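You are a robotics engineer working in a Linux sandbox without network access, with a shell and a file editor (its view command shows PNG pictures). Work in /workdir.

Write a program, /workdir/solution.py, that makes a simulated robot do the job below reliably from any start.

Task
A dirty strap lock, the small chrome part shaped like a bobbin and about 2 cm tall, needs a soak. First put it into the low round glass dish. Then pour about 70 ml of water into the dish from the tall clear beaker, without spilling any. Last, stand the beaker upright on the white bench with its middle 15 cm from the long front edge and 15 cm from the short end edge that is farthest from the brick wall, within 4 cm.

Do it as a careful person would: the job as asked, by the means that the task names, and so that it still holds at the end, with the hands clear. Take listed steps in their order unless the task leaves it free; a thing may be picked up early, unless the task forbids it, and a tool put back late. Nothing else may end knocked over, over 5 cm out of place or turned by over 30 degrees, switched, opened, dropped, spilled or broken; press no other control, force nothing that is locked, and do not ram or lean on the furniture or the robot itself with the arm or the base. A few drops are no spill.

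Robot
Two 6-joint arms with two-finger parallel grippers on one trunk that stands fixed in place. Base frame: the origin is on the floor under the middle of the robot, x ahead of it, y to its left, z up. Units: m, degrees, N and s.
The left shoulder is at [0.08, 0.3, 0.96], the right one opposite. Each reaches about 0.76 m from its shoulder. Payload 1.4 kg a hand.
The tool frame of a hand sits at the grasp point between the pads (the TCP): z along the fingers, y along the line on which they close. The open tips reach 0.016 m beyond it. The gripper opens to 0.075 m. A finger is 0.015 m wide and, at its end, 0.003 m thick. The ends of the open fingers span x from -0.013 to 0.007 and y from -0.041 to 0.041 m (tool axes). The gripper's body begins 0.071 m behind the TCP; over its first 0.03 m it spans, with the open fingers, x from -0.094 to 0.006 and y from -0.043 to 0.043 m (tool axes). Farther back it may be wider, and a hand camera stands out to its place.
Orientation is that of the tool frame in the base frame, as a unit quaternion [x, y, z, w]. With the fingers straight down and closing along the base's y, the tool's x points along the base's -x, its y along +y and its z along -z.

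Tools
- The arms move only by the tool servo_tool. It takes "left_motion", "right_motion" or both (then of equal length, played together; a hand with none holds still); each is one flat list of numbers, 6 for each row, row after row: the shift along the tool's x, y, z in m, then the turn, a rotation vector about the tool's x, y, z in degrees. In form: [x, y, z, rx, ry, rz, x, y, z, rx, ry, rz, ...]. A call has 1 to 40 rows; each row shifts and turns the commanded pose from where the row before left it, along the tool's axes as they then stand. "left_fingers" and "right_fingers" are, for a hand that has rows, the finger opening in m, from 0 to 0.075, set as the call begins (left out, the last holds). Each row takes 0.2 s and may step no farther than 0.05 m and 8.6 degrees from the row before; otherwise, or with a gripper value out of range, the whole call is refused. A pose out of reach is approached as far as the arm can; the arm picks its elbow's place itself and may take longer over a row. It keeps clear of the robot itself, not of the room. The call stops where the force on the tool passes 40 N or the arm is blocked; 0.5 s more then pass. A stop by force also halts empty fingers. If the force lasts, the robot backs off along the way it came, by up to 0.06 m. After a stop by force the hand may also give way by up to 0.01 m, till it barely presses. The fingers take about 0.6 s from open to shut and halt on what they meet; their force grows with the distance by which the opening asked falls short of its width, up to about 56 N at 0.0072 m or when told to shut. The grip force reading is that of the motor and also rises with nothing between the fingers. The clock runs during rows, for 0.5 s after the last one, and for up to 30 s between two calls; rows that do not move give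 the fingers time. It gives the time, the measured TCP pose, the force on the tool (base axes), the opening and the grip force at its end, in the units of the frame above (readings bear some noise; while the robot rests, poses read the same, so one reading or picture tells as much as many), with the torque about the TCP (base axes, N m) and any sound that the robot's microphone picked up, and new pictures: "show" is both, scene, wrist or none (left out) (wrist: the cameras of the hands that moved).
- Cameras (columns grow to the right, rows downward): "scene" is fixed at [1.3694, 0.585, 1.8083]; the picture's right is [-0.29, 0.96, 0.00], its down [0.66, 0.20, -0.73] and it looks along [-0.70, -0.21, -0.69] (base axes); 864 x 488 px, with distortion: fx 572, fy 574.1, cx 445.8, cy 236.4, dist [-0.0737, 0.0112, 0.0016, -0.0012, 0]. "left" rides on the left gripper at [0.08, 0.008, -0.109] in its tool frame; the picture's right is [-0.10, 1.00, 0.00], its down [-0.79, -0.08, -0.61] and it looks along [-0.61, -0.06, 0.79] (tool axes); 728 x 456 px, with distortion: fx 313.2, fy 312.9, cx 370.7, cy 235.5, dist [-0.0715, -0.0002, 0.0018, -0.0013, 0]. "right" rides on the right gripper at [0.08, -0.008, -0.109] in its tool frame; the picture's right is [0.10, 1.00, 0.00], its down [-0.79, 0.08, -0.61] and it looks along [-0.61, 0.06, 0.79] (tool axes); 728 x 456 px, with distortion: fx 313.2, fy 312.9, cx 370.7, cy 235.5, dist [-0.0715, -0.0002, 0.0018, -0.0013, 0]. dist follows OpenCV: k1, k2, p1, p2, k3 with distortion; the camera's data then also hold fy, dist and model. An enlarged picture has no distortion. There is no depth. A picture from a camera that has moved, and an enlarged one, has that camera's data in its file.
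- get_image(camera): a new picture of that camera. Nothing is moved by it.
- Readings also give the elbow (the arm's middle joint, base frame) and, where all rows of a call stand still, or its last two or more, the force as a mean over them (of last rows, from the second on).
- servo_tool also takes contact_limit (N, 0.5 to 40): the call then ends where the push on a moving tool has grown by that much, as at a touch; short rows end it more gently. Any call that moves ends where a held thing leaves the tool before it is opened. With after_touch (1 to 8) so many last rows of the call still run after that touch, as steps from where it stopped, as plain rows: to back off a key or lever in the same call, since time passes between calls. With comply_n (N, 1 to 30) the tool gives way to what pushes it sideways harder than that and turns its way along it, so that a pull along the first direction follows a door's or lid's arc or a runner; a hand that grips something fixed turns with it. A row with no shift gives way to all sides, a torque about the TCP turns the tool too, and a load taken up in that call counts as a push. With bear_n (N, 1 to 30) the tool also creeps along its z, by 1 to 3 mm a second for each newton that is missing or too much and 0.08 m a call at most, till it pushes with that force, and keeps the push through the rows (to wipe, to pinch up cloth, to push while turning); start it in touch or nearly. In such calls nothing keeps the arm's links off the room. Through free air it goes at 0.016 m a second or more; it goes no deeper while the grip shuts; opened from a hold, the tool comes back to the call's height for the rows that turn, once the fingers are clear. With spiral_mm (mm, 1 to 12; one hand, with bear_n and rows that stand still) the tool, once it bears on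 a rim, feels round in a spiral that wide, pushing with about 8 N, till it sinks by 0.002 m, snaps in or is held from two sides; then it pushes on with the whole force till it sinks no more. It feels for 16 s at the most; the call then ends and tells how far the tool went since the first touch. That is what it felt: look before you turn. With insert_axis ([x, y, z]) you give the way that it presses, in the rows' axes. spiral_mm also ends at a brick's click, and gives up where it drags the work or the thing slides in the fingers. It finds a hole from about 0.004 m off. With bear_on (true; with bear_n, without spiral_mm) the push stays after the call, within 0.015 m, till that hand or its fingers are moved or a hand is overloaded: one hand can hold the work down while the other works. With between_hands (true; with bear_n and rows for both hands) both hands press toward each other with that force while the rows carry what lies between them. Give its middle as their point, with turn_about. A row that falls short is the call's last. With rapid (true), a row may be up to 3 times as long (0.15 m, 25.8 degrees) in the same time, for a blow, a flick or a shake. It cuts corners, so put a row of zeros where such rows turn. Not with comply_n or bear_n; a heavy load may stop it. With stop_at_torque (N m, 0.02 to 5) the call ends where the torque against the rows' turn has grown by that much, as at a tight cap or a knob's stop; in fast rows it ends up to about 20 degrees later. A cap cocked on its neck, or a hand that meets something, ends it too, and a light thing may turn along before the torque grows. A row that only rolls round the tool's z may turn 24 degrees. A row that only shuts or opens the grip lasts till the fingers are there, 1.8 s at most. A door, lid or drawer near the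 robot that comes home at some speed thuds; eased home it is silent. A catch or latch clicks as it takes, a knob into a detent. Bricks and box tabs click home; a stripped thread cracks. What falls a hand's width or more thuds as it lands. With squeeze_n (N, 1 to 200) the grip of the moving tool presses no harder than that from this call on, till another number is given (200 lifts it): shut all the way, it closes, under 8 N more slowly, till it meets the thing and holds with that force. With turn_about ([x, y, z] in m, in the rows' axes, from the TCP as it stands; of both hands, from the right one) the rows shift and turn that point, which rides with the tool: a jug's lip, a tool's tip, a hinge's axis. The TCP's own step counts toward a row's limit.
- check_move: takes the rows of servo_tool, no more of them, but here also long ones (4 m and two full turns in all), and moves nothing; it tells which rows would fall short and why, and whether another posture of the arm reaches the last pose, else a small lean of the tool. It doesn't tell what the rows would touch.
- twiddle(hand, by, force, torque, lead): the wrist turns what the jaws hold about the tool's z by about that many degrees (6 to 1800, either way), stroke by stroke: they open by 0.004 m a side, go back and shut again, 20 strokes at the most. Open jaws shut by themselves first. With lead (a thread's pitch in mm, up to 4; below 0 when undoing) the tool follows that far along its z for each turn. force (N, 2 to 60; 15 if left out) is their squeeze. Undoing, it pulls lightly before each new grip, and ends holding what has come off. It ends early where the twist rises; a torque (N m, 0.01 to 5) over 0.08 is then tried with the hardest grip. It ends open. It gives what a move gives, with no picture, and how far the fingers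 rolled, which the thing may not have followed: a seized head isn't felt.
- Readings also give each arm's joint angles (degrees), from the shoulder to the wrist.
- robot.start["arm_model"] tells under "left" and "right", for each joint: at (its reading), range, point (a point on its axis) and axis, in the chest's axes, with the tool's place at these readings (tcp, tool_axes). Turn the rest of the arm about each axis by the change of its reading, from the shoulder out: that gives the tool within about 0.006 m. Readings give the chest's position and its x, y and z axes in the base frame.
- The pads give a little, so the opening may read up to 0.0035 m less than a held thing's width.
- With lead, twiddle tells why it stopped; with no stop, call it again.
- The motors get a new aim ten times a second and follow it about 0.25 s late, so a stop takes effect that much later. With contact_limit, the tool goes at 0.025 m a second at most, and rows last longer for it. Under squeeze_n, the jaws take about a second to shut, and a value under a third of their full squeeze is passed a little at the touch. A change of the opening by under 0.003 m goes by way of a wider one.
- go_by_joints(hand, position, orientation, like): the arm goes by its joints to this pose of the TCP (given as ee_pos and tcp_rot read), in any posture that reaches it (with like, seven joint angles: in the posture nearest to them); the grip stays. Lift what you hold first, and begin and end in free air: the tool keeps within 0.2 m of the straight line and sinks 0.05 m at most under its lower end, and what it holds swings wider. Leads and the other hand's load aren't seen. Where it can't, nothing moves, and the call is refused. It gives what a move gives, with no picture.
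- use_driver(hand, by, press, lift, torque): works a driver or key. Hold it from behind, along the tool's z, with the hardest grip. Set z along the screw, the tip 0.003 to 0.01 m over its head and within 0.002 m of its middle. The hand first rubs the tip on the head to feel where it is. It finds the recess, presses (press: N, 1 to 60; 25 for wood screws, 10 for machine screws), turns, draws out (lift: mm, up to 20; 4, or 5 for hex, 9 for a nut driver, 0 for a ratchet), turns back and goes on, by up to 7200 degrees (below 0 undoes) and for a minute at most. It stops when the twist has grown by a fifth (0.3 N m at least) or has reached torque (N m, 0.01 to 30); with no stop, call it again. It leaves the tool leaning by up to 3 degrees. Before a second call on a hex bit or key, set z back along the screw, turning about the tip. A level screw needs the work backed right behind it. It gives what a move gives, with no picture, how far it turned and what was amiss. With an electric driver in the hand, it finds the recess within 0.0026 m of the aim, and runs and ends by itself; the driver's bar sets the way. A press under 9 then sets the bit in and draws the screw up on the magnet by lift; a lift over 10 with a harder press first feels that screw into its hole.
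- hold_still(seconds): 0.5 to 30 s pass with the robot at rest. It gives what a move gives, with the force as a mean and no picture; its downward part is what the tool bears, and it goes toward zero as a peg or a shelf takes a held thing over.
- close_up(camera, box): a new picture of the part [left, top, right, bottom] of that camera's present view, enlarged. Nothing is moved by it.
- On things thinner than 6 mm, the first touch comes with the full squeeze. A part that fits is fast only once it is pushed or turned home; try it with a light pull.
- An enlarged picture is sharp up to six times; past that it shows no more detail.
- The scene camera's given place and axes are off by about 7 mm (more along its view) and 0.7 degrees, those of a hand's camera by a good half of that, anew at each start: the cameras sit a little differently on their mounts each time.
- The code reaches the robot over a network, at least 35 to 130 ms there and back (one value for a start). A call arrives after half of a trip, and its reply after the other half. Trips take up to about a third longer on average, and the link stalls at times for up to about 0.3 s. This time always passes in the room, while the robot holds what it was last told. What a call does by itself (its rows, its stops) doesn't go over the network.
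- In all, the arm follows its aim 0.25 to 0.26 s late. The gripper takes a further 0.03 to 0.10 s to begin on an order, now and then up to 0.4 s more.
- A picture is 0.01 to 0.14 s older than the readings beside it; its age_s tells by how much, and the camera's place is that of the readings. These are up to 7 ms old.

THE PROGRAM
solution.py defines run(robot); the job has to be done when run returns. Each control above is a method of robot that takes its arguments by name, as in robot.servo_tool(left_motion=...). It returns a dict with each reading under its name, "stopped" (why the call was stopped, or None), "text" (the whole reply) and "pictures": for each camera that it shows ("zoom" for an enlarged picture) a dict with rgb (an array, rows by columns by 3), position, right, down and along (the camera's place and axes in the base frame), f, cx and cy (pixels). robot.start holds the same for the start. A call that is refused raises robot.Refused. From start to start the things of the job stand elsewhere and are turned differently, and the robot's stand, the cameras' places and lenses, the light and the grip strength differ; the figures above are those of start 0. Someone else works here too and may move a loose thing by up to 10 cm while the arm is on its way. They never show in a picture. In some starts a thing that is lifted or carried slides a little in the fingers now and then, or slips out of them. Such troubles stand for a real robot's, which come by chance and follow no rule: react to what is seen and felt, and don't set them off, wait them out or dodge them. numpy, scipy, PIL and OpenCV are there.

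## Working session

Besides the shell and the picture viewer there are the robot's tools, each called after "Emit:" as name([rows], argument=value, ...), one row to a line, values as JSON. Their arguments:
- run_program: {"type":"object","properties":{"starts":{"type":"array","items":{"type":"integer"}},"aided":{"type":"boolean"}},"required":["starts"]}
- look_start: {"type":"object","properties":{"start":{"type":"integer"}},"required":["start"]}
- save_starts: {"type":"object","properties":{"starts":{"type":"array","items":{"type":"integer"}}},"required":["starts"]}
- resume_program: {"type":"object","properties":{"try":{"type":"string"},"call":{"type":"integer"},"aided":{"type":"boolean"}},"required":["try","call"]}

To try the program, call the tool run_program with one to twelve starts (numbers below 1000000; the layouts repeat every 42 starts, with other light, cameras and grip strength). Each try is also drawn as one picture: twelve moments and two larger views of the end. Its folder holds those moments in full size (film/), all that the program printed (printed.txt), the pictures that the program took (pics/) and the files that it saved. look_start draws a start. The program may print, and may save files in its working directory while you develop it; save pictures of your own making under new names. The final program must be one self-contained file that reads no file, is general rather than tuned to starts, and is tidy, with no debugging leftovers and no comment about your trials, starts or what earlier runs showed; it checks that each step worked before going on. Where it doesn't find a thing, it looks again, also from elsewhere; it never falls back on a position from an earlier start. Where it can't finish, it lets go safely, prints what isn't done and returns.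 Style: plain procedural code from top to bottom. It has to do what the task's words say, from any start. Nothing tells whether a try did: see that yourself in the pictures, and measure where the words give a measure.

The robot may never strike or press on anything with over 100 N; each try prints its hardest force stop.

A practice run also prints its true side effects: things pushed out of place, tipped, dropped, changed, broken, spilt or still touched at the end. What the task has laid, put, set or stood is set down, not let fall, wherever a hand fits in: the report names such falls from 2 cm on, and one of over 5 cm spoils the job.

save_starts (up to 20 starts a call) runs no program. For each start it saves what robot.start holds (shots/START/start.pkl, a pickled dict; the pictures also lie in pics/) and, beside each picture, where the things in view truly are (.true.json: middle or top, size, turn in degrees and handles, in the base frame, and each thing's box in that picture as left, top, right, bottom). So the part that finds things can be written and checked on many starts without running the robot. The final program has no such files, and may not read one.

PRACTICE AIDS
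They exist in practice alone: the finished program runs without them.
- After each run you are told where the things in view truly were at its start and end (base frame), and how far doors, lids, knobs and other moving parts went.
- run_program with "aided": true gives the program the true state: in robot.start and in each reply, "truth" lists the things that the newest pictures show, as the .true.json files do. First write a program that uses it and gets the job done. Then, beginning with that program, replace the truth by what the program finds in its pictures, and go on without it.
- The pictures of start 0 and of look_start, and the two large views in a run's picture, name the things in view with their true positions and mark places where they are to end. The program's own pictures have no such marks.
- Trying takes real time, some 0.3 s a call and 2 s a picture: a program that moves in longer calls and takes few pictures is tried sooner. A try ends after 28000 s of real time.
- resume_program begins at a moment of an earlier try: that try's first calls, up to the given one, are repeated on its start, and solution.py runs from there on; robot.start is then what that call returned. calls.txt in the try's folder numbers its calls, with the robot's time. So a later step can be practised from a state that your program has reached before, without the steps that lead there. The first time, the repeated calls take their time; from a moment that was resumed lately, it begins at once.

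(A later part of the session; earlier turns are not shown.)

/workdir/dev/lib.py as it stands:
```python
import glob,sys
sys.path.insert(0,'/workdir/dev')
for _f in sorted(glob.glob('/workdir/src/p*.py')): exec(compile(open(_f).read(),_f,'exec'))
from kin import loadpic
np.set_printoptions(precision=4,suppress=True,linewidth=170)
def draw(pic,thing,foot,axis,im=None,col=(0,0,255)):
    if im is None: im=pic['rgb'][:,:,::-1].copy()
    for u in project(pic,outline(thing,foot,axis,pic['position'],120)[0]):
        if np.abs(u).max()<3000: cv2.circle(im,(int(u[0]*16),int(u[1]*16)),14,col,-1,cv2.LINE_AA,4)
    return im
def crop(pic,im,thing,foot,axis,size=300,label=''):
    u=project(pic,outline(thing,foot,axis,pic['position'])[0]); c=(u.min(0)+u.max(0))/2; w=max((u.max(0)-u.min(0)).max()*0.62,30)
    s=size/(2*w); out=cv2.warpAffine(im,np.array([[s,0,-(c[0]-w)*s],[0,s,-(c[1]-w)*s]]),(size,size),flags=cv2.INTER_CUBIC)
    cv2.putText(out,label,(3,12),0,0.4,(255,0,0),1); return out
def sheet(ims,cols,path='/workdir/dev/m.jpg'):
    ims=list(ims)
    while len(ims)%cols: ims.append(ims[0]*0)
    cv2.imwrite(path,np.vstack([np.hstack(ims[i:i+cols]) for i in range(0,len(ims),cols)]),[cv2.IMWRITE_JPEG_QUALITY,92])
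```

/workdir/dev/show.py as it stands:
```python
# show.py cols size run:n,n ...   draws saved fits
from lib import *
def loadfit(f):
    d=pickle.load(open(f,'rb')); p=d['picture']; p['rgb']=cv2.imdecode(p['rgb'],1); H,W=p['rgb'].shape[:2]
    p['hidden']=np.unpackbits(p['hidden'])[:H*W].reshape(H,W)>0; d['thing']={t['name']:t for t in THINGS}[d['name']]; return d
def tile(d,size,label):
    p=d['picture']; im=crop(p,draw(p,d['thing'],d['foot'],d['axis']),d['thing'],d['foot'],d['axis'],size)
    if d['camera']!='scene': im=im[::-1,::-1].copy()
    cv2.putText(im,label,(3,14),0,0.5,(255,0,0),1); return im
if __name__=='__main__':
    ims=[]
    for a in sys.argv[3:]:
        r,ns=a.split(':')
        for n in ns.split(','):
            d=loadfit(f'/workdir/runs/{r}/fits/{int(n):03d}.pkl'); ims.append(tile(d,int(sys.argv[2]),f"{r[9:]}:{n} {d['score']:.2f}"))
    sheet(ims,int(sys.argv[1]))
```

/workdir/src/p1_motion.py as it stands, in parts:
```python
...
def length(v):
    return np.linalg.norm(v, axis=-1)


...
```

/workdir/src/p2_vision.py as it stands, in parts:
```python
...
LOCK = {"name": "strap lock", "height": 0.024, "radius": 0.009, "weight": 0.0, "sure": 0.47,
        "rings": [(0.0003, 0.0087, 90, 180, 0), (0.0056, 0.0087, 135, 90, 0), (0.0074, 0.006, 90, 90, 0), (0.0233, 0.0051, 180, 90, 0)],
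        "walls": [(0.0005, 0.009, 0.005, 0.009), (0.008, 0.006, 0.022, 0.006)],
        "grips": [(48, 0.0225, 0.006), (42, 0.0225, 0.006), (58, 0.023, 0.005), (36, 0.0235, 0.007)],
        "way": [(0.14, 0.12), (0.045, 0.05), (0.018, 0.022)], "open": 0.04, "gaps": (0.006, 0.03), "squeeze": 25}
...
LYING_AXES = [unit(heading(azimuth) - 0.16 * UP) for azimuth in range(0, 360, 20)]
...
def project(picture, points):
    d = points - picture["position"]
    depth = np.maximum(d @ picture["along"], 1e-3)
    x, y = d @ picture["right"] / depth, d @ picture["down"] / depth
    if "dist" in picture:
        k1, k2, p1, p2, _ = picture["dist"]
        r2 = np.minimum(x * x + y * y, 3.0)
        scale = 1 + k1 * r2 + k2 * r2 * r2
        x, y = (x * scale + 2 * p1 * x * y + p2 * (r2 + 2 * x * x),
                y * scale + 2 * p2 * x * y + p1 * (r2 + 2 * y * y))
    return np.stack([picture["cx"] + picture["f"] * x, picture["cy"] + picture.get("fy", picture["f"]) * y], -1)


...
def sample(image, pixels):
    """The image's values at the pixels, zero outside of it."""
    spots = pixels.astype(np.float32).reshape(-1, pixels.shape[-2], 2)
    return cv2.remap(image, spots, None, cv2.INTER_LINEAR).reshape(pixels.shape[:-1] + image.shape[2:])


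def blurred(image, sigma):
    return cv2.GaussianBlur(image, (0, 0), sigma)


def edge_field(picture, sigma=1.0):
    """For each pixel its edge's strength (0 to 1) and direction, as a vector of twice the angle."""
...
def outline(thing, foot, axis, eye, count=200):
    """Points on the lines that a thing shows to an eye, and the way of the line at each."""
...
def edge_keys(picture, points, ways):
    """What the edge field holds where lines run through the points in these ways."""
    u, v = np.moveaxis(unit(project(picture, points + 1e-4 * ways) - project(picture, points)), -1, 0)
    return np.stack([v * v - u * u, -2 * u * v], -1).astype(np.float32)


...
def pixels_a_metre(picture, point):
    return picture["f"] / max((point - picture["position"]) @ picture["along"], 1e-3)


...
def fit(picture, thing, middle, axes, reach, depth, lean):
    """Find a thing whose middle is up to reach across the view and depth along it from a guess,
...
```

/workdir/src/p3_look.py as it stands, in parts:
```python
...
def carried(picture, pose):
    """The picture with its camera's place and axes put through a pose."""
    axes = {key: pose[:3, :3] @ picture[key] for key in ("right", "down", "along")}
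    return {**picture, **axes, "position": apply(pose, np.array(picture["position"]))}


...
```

```bash
cd /workdir && grep -v route runs/019_start2/log.txt | tail -32 | cut -c1-150; grep -h -E "TILT|DISH|pour " runs/019_start{16,7,30}/log.txt; tail -12 runs/019_start2/trace.txt | cut -c1-170
```

```text
181.4 #42 left strap lock 0.28/1.00 NO d [-21.  -12.2 -35. ] lean 2.5
181.4 #43 left strap lock 0.27/1.00 NO d [-24.4  20.4  19.7] lean 4.3
181.4 #44 left strap lock 0.27/1.00 NO d [21.3  9.1  2.4] lean 1.2
181.4 guesses strap lock [(0.51, [0.73, -0.15]), (0.48, [0.74, -0.24]), (0.46, [0.74, -0.12])]
181.4 #45 left strap lock 0.48/1.00 d [ 17.2 -15.1  -8.5] lean 108.0
203.0 #46 scene beaker 0.84/1.00 d [-0.1  0.2 -0.2] lean 0.4
203.0 #47 scene dish 0.76/1.00 d [ 0.8 -3.3  3.3] lean 0.2
203.0 #48 scene strap lock 0.45/1.00 NO d [33.  -3.2 -4.8] lean 95.0
203.0 guesses strap lock [(0.36, [0.86, 0.46]), (0.33, [0.74, 0.0]), (0.31, [0.78, -0.16])]
203.0 #49 scene strap lock 0.27/1.00 NO d [ 2.1 11.4 -8.2] lean 0.2
203.0 #50 scene strap lock 0.24/1.00 NO d [ -4.5  11.1 -21.4] lean 0.3
203.0 #51 scene strap lock 0.34/1.00 NO d [ 16.1 -15.6   9.1] lean 0.1
203.0 guesses strap lock [(0.44, [0.78, -0.2]), (0.38, [0.86, 0.47]), (0.38, [0.7, -0.01])]
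203.0 #52 scene strap lock 0.39/1.00 NO d [-2.9  4.6 -8.3] lean 94.4
203.0 #53 scene strap lock 0.46/1.00 NO d [ -1.1 -11.1 -12.2] lean 96.3
203.0 #54 scene strap lock 0.40/1.00 NO d [-2.1 -8.2 10.9] lean 104.2
203.0 guesses strap lock [(0.36, [0.86, 0.46]), (0.32, [0.74, 0.0]), (0.3, [0.63, 0.26])]
203.0 #55 scene strap lock 0.27/1.00 NO d [ 2.1 11.2 -8.1] lean 0.2
203.0 #56 scene strap lock 0.25/1.00 NO d [ -4.9  12.8 -23.2] lean 0.3
203.0 #57 scene strap lock 0.23/1.00 NO d [-7.6 11.  -6.7] lean 0.2
203.0 guesses strap lock [(0.44, [0.78, -0.2]), (0.38, [0.7, -0.01]), (0.38, [0.86, 0.47])]
203.0 #58 scene strap lock 0.39/1.00 NO d [ 4.4 -1.5  1. ] lean 108.1
203.0 #59 scene strap lock 0.40/1.00 NO d [-1.5 -9.1 11.6] lean 104.0
203.0 #60 scene strap lock 0.47/1.00 NO d [ -1.2  -8.7 -13.4] lean 95.8
274.6 guesses strap lock [(0.3, [0.7, 0.16]), (0.3, [0.93, 0.58]), (0.29, [0.59, 0.21])]
274.6 #61 left strap lock 0.23/1.00 NO d [-7.2  0.2 -4.3] lean 2.4
274.6 #62 left strap lock 0.08/0.27 NO d [ 37.1 -36.9  26.8] lean 0.9
274.6 #63 left strap lock 0.31/1.00 NO d [ 19.5   0.6 -14.2] lean 3.5
274.6 guesses strap lock [(0.48, [0.84, 0.48]), (0.48, [0.88, 0.05]), (0.47, [0.69, 0.16])]
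274.6 #64 left strap lock 0.45/1.00 NO d [3.6 3.4 0.1] lean 98.1
274.6 #65 left strap lock 0.49/0.84 d [-15.    7.4   4.4] lean 101.9
303.1 choose strap lock 17288561.9 left [-7.   0.  23.5] 36 None
116.4 pour -51.416967453181385 -55.0
127.1 TILT cmd 0.0 est 0.5 true 2 err [-0.4  0.5 -1.1] lag [-1.8  0.7  1.4]
134.5 TILT cmd 36.8 est 37.2 true 37 err [-0.9  1.4 -0.1] lag [-1.1  0.2 -0.5]
137.9 TILT cmd 52.6 est 52.5 true 53 err [-1.5  2.1  0.5] lag [-0.4 -1.   1.5]
148.2 DISH 44.0 0.74
148.2 TILT cmd 65.0 est 64.8 true 65 err [-2.7  1.9  0.8] lag [ 1.4 -0.9  4.7]
156.6 DISH 63.5 0.66
156.6 TILT cmd 66.6 est 66.3 true 66 err [-1.4 -0.6  0.9] lag [ 0.2 -0.2  5.4]
164.5 DISH 67.0 0.61
164.5 TILT cmd 67.3 est 67.3 true 67 err [-2.1  0.1  1. ] lag [ 0.9 -1.8 -2. ]
172.1 DISH 73.0 0.63
172.1 TILT cmd 67.9 est 67.7 true 68 err [-1.4 -0.   0.5] lag [ 1.1 -0.5  6.4]
103.3 pour 55.62386002636775 55.0
118.7 TILT cmd 0.0 est 1.1 true 2 err [-2.  0. -1.] lag [ 0.5  0.  -0.2]
125.1 TILT cmd 36.8 est 36.2 true 36 err [-1.1  0.5 -0.1] lag [-0.  -1.   0.4]
129.6 TILT cmd 52.5 est 53.0 true 53 err [-1.1 -0.5  0.3] lag [-1.   0.2 -0.4]
141.6 DISH 38.5 0.35
141.6 TILT cmd 65.0 est 64.7 true 65 err [-0.5 -0.3  0.7] lag [ 1.2 -1.   3.9]
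150.1 DISH 58.5 0.66
150.1 TILT cmd 66.6 est 66.0 true 67 err [0.6 1.  1.1] lag [ 0.1 -0.6  6.3]
158.3 DISH 72.5 0.66
158.3 TILT cmd 67.8 est 67.4 true 68 err [0.7 0.7 0.6] lag [ 0.9 -0.5  8.5]
95.7 pour -57.03812933124802 -40.00000000000001
105.3 TILT cmd 0.0 est 0.8 true 1 err [-1.3 -0.3 -0.7] lag [-1.   1.   0.2]
111.7 TILT cmd 36.8 est 36.6 true 37 err [-1.   0.6  0.9] lag [-0.9 -1.2 -0.2]
115.7 TILT cmd 52.6 est 53.0 true 53 err [-0.9  0.   1.3] lag [-0.5 -0.7  0.2]
125.8 DISH 45.0 0.31
125.8 TILT cmd 65.0 est 64.8 true 65 err [-0.3  1.6  3.2] lag [-0.2 -0.7  1.4]
134.0 DISH 59.5 0.76
134.0 TILT cmd 66.6 est 65.9 true 66 err [-0.1  1.7  4.5] lag [-0.3 -0.5  3.8]
141.8 DISH 70.0 0.73
141.8 TILT cmd 67.8 est 67.3 true 68 err [-0.4  1.   5.1] lag [-0.   0.3  2.9]
65.3 left [ 648.5   45.1 1049.5] e=[0.4 3.  1. ] r=[0.1 0.1 0.4] gap=0.0108 g=23.4 q=[-23.  43.  50.  24.   1.  -0.]
66.2 left [ 649.    44.  1047.9] e=[ 0.9  1.9 -0.6] r=[0.  0.2 0.4] gap=0.0108 g=23.0 q=[-23.  43.  50.  24.   1.  -0.]
70.4 left [678.   33.8 989.9] e=[ 0.2 -0.9 -1.1] r=[-0.2  0.1 -0. ] gap=0.0108 g=23.1 q=[-23.  51.  50.  16.   2.  -2.]
72.4 left [678.8  34.1 991.6] e=[ 1.  -0.6  0.6] r=[-0.3 -0.2  0.1] gap=0.0227 g=0.0 q=[-22.  51.  49.  16.   2.  -2.]
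74.4 left [ 646.2   48.7 1044.3] e=[ 0.5 -0.  -6.7] r=[-0.   0.4  0. ] gap=0.0227 g=0.1 q=[-22.  41.  54.  22.   3.  -1.]
79.3 left [ 302.4  387.1 1110.9] e=[-1.9 -1.8  0.9] r=[ 0.2 -0.4  0.4] gap=0.0227 g=0.1 q=[ 21. -30. 105.  57.   2.  -1.]
147.3 left [ 385.9  146.5 1108.6] e=[-0.4 -1.4 -1.4] r=[-0.2  0.2 -0.1] gap=0.0749 g=0.2 q=[-24.   6.  70.  72.   2.  -1.]
179.4 left [ 303.5  387.  1109.8] e=[-0.8 -1.9 -0.2] r=[ 0.1 -0.2  0.1] gap=0.0749 g=0.0 q=[ 21. -29. 106.  57.   2.  -1.]
181.4 left [ 419.2  329.6 1107.7] e=[ 0.6 -1.8 -2.3] r=[0.2 0.1 0. ] gap=0.0749 g=0.0 q=[ 6.  6. 71. 72.  2. -1.]
203.0 left [ 304.3  387.4 1111.4] e=[-0.  -1.5  1.4] r=[ 0.4 -0.4 -0. ] gap=0.0749 g=0.1 q=[ 21. -29. 105.  57.   2.  -1.]
274.6 left [ 388.1  146.1 1108.6] e=[ 1.8 -1.8 -1.4] r=[ 0.1  0.1 -0. ] gap=0.0749 g=0.1 q=[-24.   7.  70.  72.   2.  -1.]
303.1 left [ 303.3  388.  1109.4] e=[-1.  -0.9 -0.6] r=[ 0.  -0.1  0.1] gap=0.0749 g=0.0 q=[ 22. -29. 105.  57.   2.  -1.]
```

View /workdir/runs/019_start2/fits0.jpg

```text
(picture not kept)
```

```bash
cd /workdir/dev && cat > t11.py <<'E'
# alternative scores at the fitted pose
from show import *
import collections
from multiprocessing import Pool
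def alt(d):
    p=d['picture']; th=d['thing']; field=edge_field(p); pts,ways=outline(th,d['foot'],d['axis'],p['position'],300); px=project(p,pts); keys=edge_keys(p,pts,ways)
    shown=sample(np.float32(~p['hidden']),px); f0=blurred(field,0.7); sc=pixels_a_metre(p,pts.mean(0))
    dd=length(px[:,None]-px); w=1/np.exp(-(dd/(0.08*th['radius']*sc))**2).sum(1); w/=w.mean()
    out=[]
    for f,ww in ((f0,1),(f0-blurred(field,3),1),(f0-blurred(field,6),1),(f0-blurred(field,6),w),(f0-blurred(field,12),w)):
        out.append(((sample(f,px)*keys).sum(-1)*ww*shown).mean()/max((shown*ww).mean(),0.5))
    return out
def one(f):
    d=loadfit(f); ok=d['score']>d['thing']['sure']*max(d['shown'],0.5)
    if '019_start2/' in f and int(f[-7:-4])>22: ok=False
    dist=length(d['foot']-d['picture']['position'])
    return (d['name'],'scene' if d['camera']=='scene' else 'near' if dist<0.2 else 'hand','lying' if d['axis'][2]<0.3 else 'tilt' if d['axis'][2]<0.9 else 'up',bool(ok)),alt(d),f
if __name__=='__main__':
    np.set_printoptions(precision=2)
    with Pool(2) as pool: R=pool.map(one,sorted(glob.glob('/workdir/runs/019_*/fits/*.pkl')))
    G=collections.defaultdict(list)
    for k,v,f in R: G[k].append(v)
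    for k in sorted(G): a=np.array(G[k]); print(k,len(a),'min' if k[3] else 'MAX',a.min(0) if k[3] else a.max(0),'med',np.median(a,0))
    d=loadfit('/workdir/runs/019_start2/fits/023.pkl'); t=time.time()
    d['score'],d['foot'],d['axis']=fit(d['picture'],LOCK,d['middle'],LYING_AXES,0.03,0.03,12); print(d['score'],np.array(alt(d)),time.time()-t); sheet([tile(d,300,'')],1)
E
python t11.py
```

```text
('beaker', 'hand', 'tilt', True) 6 min [0.51 0.14 0.25 0.26 0.34] med [0.59 0.15 0.27 0.29 0.42]
('beaker', 'hand', 'up', True) 24 min [0.49 0.11 0.23 0.24 0.37] med [0.66 0.19 0.35 0.35 0.51]
('beaker', 'near', 'tilt', True) 13 min [0.54 0.13 0.25 0.25 0.36] med [0.58 0.16 0.29 0.28 0.41]
('beaker', 'near', 'up', True) 24 min [0.45 0.12 0.22 0.24 0.37] med [0.59 0.17 0.31 0.31 0.45]
('beaker', 'scene', 'tilt', False) 2 MAX [0.42 0.12 0.22 0.33 0.45] med [0.41 0.11 0.2  0.29 0.41]
('beaker', 'scene', 'tilt', True) 4 min [0.52 0.13 0.26 0.26 0.38] med [0.62 0.17 0.31 0.33 0.47]
('beaker', 'scene', 'up', False) 3 MAX [0.85 0.2  0.37 0.37 0.56] med [0.28 0.06 0.12 0.11 0.17]
('beaker', 'scene', 'up', True) 33 min [0.66 0.16 0.29 0.3  0.45] med [0.75 0.18 0.34 0.34 0.51]
('dish', 'hand', 'up', True) 19 min [0.65 0.14 0.26 0.25 0.38] med [0.69 0.17 0.29 0.29 0.43]
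('dish', 'near', 'up', True) 2 min [0.73 0.18 0.3  0.28 0.42] med [0.74 0.19 0.3  0.29 0.43]
('dish', 'scene', 'up', False) 1 MAX [0.76 0.19 0.32 0.32 0.5 ] med [0.76 0.19 0.32 0.32 0.5 ]
('dish', 'scene', 'up', True) 40 min [0.54 0.13 0.22 0.26 0.35] med [0.76 0.19 0.31 0.32 0.47]
('strap lock', 'hand', 'lying', False) 6 MAX [0.6  0.11 0.21 0.2  0.31] med [0.45 0.08 0.16 0.15 0.25]
('strap lock', 'hand', 'up', False) 9 MAX [0.31 0.09 0.15 0.15 0.2 ] med [0.28 0.07 0.11 0.1  0.14]
('strap lock', 'hand', 'up', True) 7 min [0.64 0.18 0.34 0.32 0.42] med [0.77 0.21 0.39 0.36 0.52]
('strap lock', 'near', 'up', True) 5 min [0.59 0.16 0.28 0.27 0.38] med [0.7  0.19 0.35 0.34 0.48]
('strap lock', 'scene', 'lying', False) 16 MAX [0.5  0.13 0.19 0.21 0.34] med [0.41 0.08 0.17 0.16 0.28]
('strap lock', 'scene', 'lying', True) 1 min [0.53 0.11 0.23 0.2  0.34] med [0.53 0.11 0.23 0.2  0.34]
('strap lock', 'scene', 'up', False) 16 MAX [0.35 0.08 0.14 0.14 0.2 ] med [0.27 0.06 0.11 0.11 0.16]
('strap lock', 'scene', 'up', True) 13 min [0.61 0.19 0.29 0.3  0.45] med [0.65 0.22 0.34 0.32 0.46]
0.40585046565029587 [0.41 0.07 0.16 0.14 0.25] 2.173571825027466
```

```bash
cd /workdir && grep -E " NO |lean (9|10)[0-9]\.|guesses" runs/019_start{16,7,30}/log.txt | cut -c10-150; cd dev; python - <<'E'
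from show import *
ims=[]
for f in sorted(glob.glob('/workdir/runs/019_*/fits/*.pkl')):
    if 'start2/' in f: continue
    d=loadfit(f)
    if d['score']<0.5*max(d['shown'],0.5) or d['axis'][2]<0.3 or (d['axis'][2]<0.7 and d['camera']=='scene'): ims.append(tile(d,260,f"{f[23:-13]}:{f[-7:-4]} {d['score']:.2f}/{d['shown']:.2f}"))
d=loadfit('/workdir/runs/019_start2/fits/023.pkl'); d['score'],d['foot'],d['axis']=fit(d['picture'],LOCK,d['middle'],LYING_AXES,0.03,0.03,12); ims.append(tile(d,260,'2'))
sheet(ims,7)
E
```

```text
start16/log.txt:0 guesses beaker [(0.52, [0.61, 0.34]), (0.33, [0.5, 0.1]), (0.31, [0.62, 0.41])]
start16/log.txt:0 guesses dish [(0.57, [0.57, 0.03]), (0.5, [0.57, 0.03]), (0.41, [0.7, 0.3])]
start16/log.txt:0 guesses strap lock [(0.31, [0.65, 0.29]), (0.31, [0.66, 0.31]), (0.31, [0.59, 0.34])]
start16/log.txt:0 #3 scene strap lock 0.25/1.00 NO d [-0.2  1.9 -0.8] lean 0.1
start16/log.txt:0 #4 scene strap lock 0.28/1.00 NO d [-1.   1.2  0.5] lean 0.2
start16/log.txt:0 #5 scene strap lock 0.27/1.00 NO d [-2.4  3.8  4.5] lean 0.2
start16/log.txt:0 guesses strap lock [(0.39, [0.7, -0.1]), (0.35, [0.77, 0.05]), (0.33, [0.7, -0.16])]
start16/log.txt:0 #6 scene strap lock 0.34/1.00 NO d [ 0.6 -0.9  0.8] lean 102.6
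start16/log.txt:0 #7 scene strap lock 0.36/1.00 NO d [-7.8  0.8  2.1] lean 102.1
start16/log.txt:59.7 #16 scene strap lock 0.44/1.00 NO d [-9.4  9.4  8.8] lean 116.5
start16/log.txt:59.7 guesses strap lock [(0.49, [0.54, 0.12]), (0.31, [0.65, 0.29]), (0.3, [0.59, 0.34])]
start16/log.txt:127.1 #34 scene beaker 0.12/0.43 NO d [ -4.4 -22.2  19.2] lean 0.9
start16/log.txt:134.5 #37 scene beaker 0.20/0.31 NO d [ 12.3  -7.1 -11.2] lean 37.4
start16/log.txt:137.9 #40 scene beaker 0.21/0.31 NO d [  9.5  -7.2 -10.1] lean 52.1
start16/log.txt:193.9 #55 scene beaker 0.15/0.45 NO d [ -1.3 -24.6  21.1] lean 1.1
start7/log.txt:0 guesses beaker [(0.54, [0.5, 0.17]), (0.47, [0.5, 0.17]), (0.4, [0.61, 0.02])]
start7/log.txt:0 guesses dish [(0.62, [0.58, 0.03]), (0.45, [0.46, 0.2]), (0.45, [0.46, 0.2])]
start7/log.txt:0 guesses strap lock [(0.4, [0.64, 0.13]), (0.36, [0.5, 0.19]), (0.33, [0.53, 0.18])]
start30/log.txt:0 guesses beaker [(0.63, [0.42, 0.22]), (0.43, [0.42, 0.22]), (0.36, [0.51, 0.01])]
start30/log.txt:0 guesses dish [(0.57, [0.47, 0.04]), (0.49, [0.38, 0.28]), (0.3, [0.7, 0.29])]
start30/log.txt:0 guesses strap lock [(0.43, [0.6, 0.15]), (0.4, [0.66, -0.22]), (0.38, [0.36, -0.07])]
```

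View /workdir/dev/m.jpg

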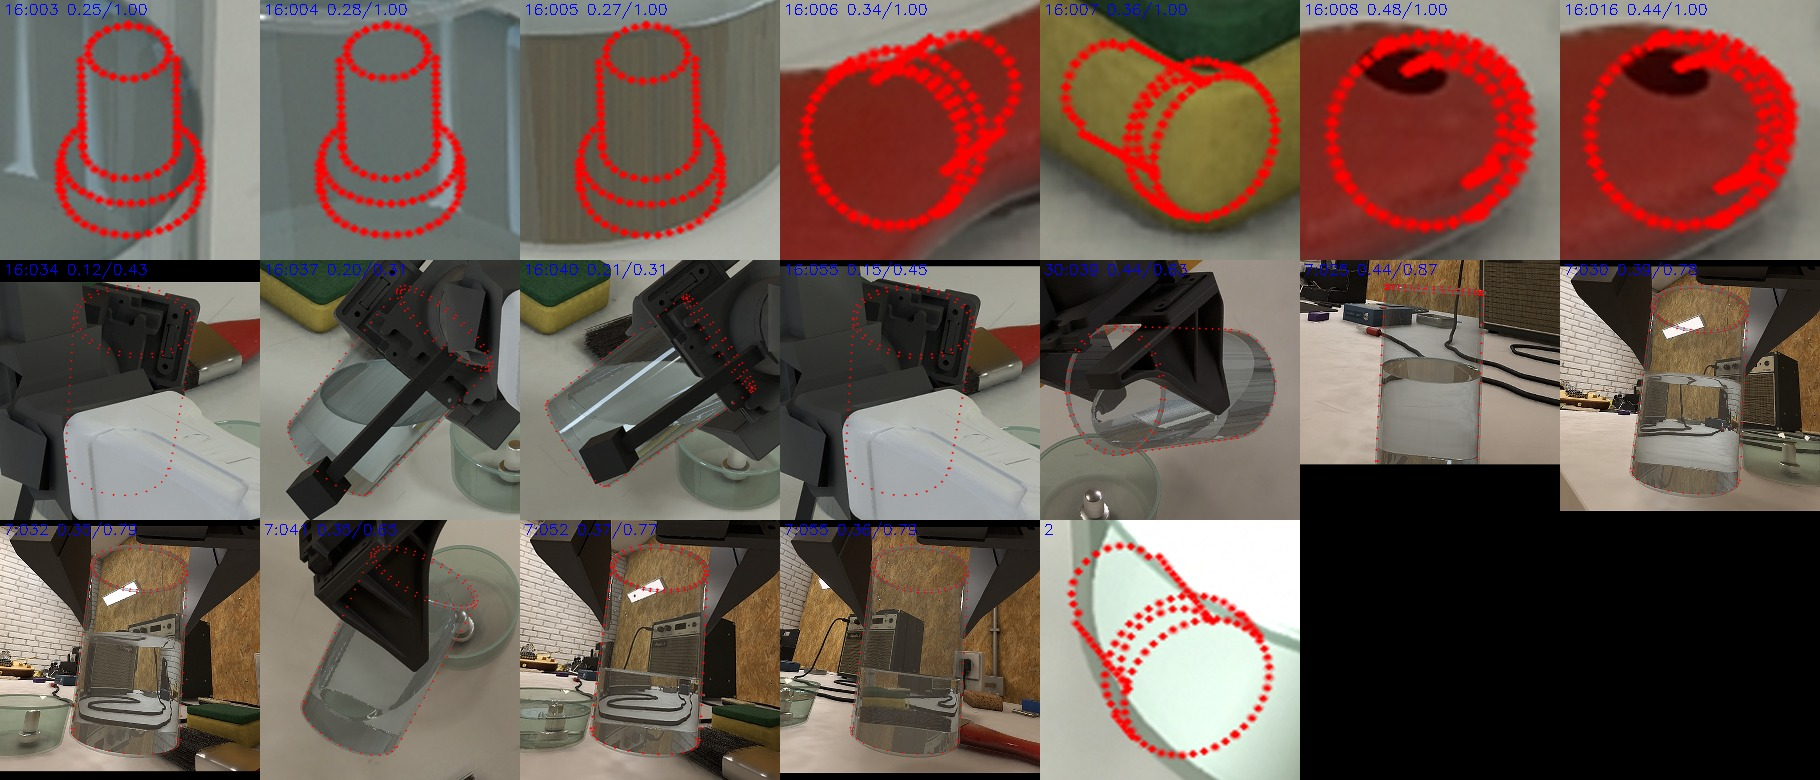

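```bash
cd /workdir/dev && cat > t12.py <<'E'
from show import *
def unchanged(picture, before, scale):
    v, u = np.indices(picture["rgb"].shape[:2])[..., None]
    rays = picture["along"] + ((u - picture["cx"]) * picture["right"] + (v - picture["cy"]) * picture["down"]) / picture["f"]
    old = sample(before["rgb"].astype(np.float32), project(before, picture["position"] + rays))
    soft=0.6*picture["f"]/before["f"]
    change = np.log((blurred(picture["rgb"].astype(np.float32),soft) + 20) / (old + 20)).mean(2)
    change = np.abs(blurred(change, 0.002 * scale) - blurred(change, 0.01 * scale))
    return blurred(change, 0.005 * scale),old
ims=[]
for r,s,n in (('019_start2',2,23),('019_start2',2,27),('019_start2',2,28),('019_start2',2,32),('019_start16',16,16),('019_start2',2,22)):
    s0=pickle.load(open(f'/workdir/shots/{s}/start.pkl','rb')); before=carried(s0['pictures']['scene'],np.eye(4))
    d=loadfit(f'/workdir/runs/{r}/fits/{n:03d}.pkl'); p=d['picture']; sc=pixels_a_metre(p,d['middle']); t=time.time()
    c,old=unchanged(p,before,sc); print(c.max(),np.median(c),time.time()-t)
    p['hidden']=c<0.04
    d['score'],d['foot'],d['axis']=fit(p,LOCK,d['middle'],LYING_AXES,0.03,0.03,12); print(d['score'],d['axis'])
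    im=draw(p,LOCK,d['foot'],d['axis']); im[p['hidden']]=im[p['hidden']]*0.6; ims.append(cv2.resize(im,(600,340),interpolation=cv2.INTER_AREA))
sheet(ims,3)
E
python t12.py
```

```text
0.18250416 0.004422017 0.14554405212402344
0.43576958201794763 [ 0.9387 -0.3067 -0.1577]
0.07937336 0.008602025 0.10032820701599121
0.5006404332903173 [ 0.9795 -0.0269 -0.1998]
0.28137264 0.004396329 0.07999777793884277
0.5177282642429041 [-0.1087  0.9315 -0.3472]
0.26659054 0.0034186912 0.07747983932495117
-1.6686741505398097e-09 [ 0.9874 -0.     -0.158 ]
0.14984901 0.009205211 0.0690913200378418
0.3226379102792054 [ 0.2771 -0.9444 -0.1772]
0.17262875 0.0035909456 0.08045172691345215
0.4324928300870418 [ 0.938  -0.3148 -0.1452]
```

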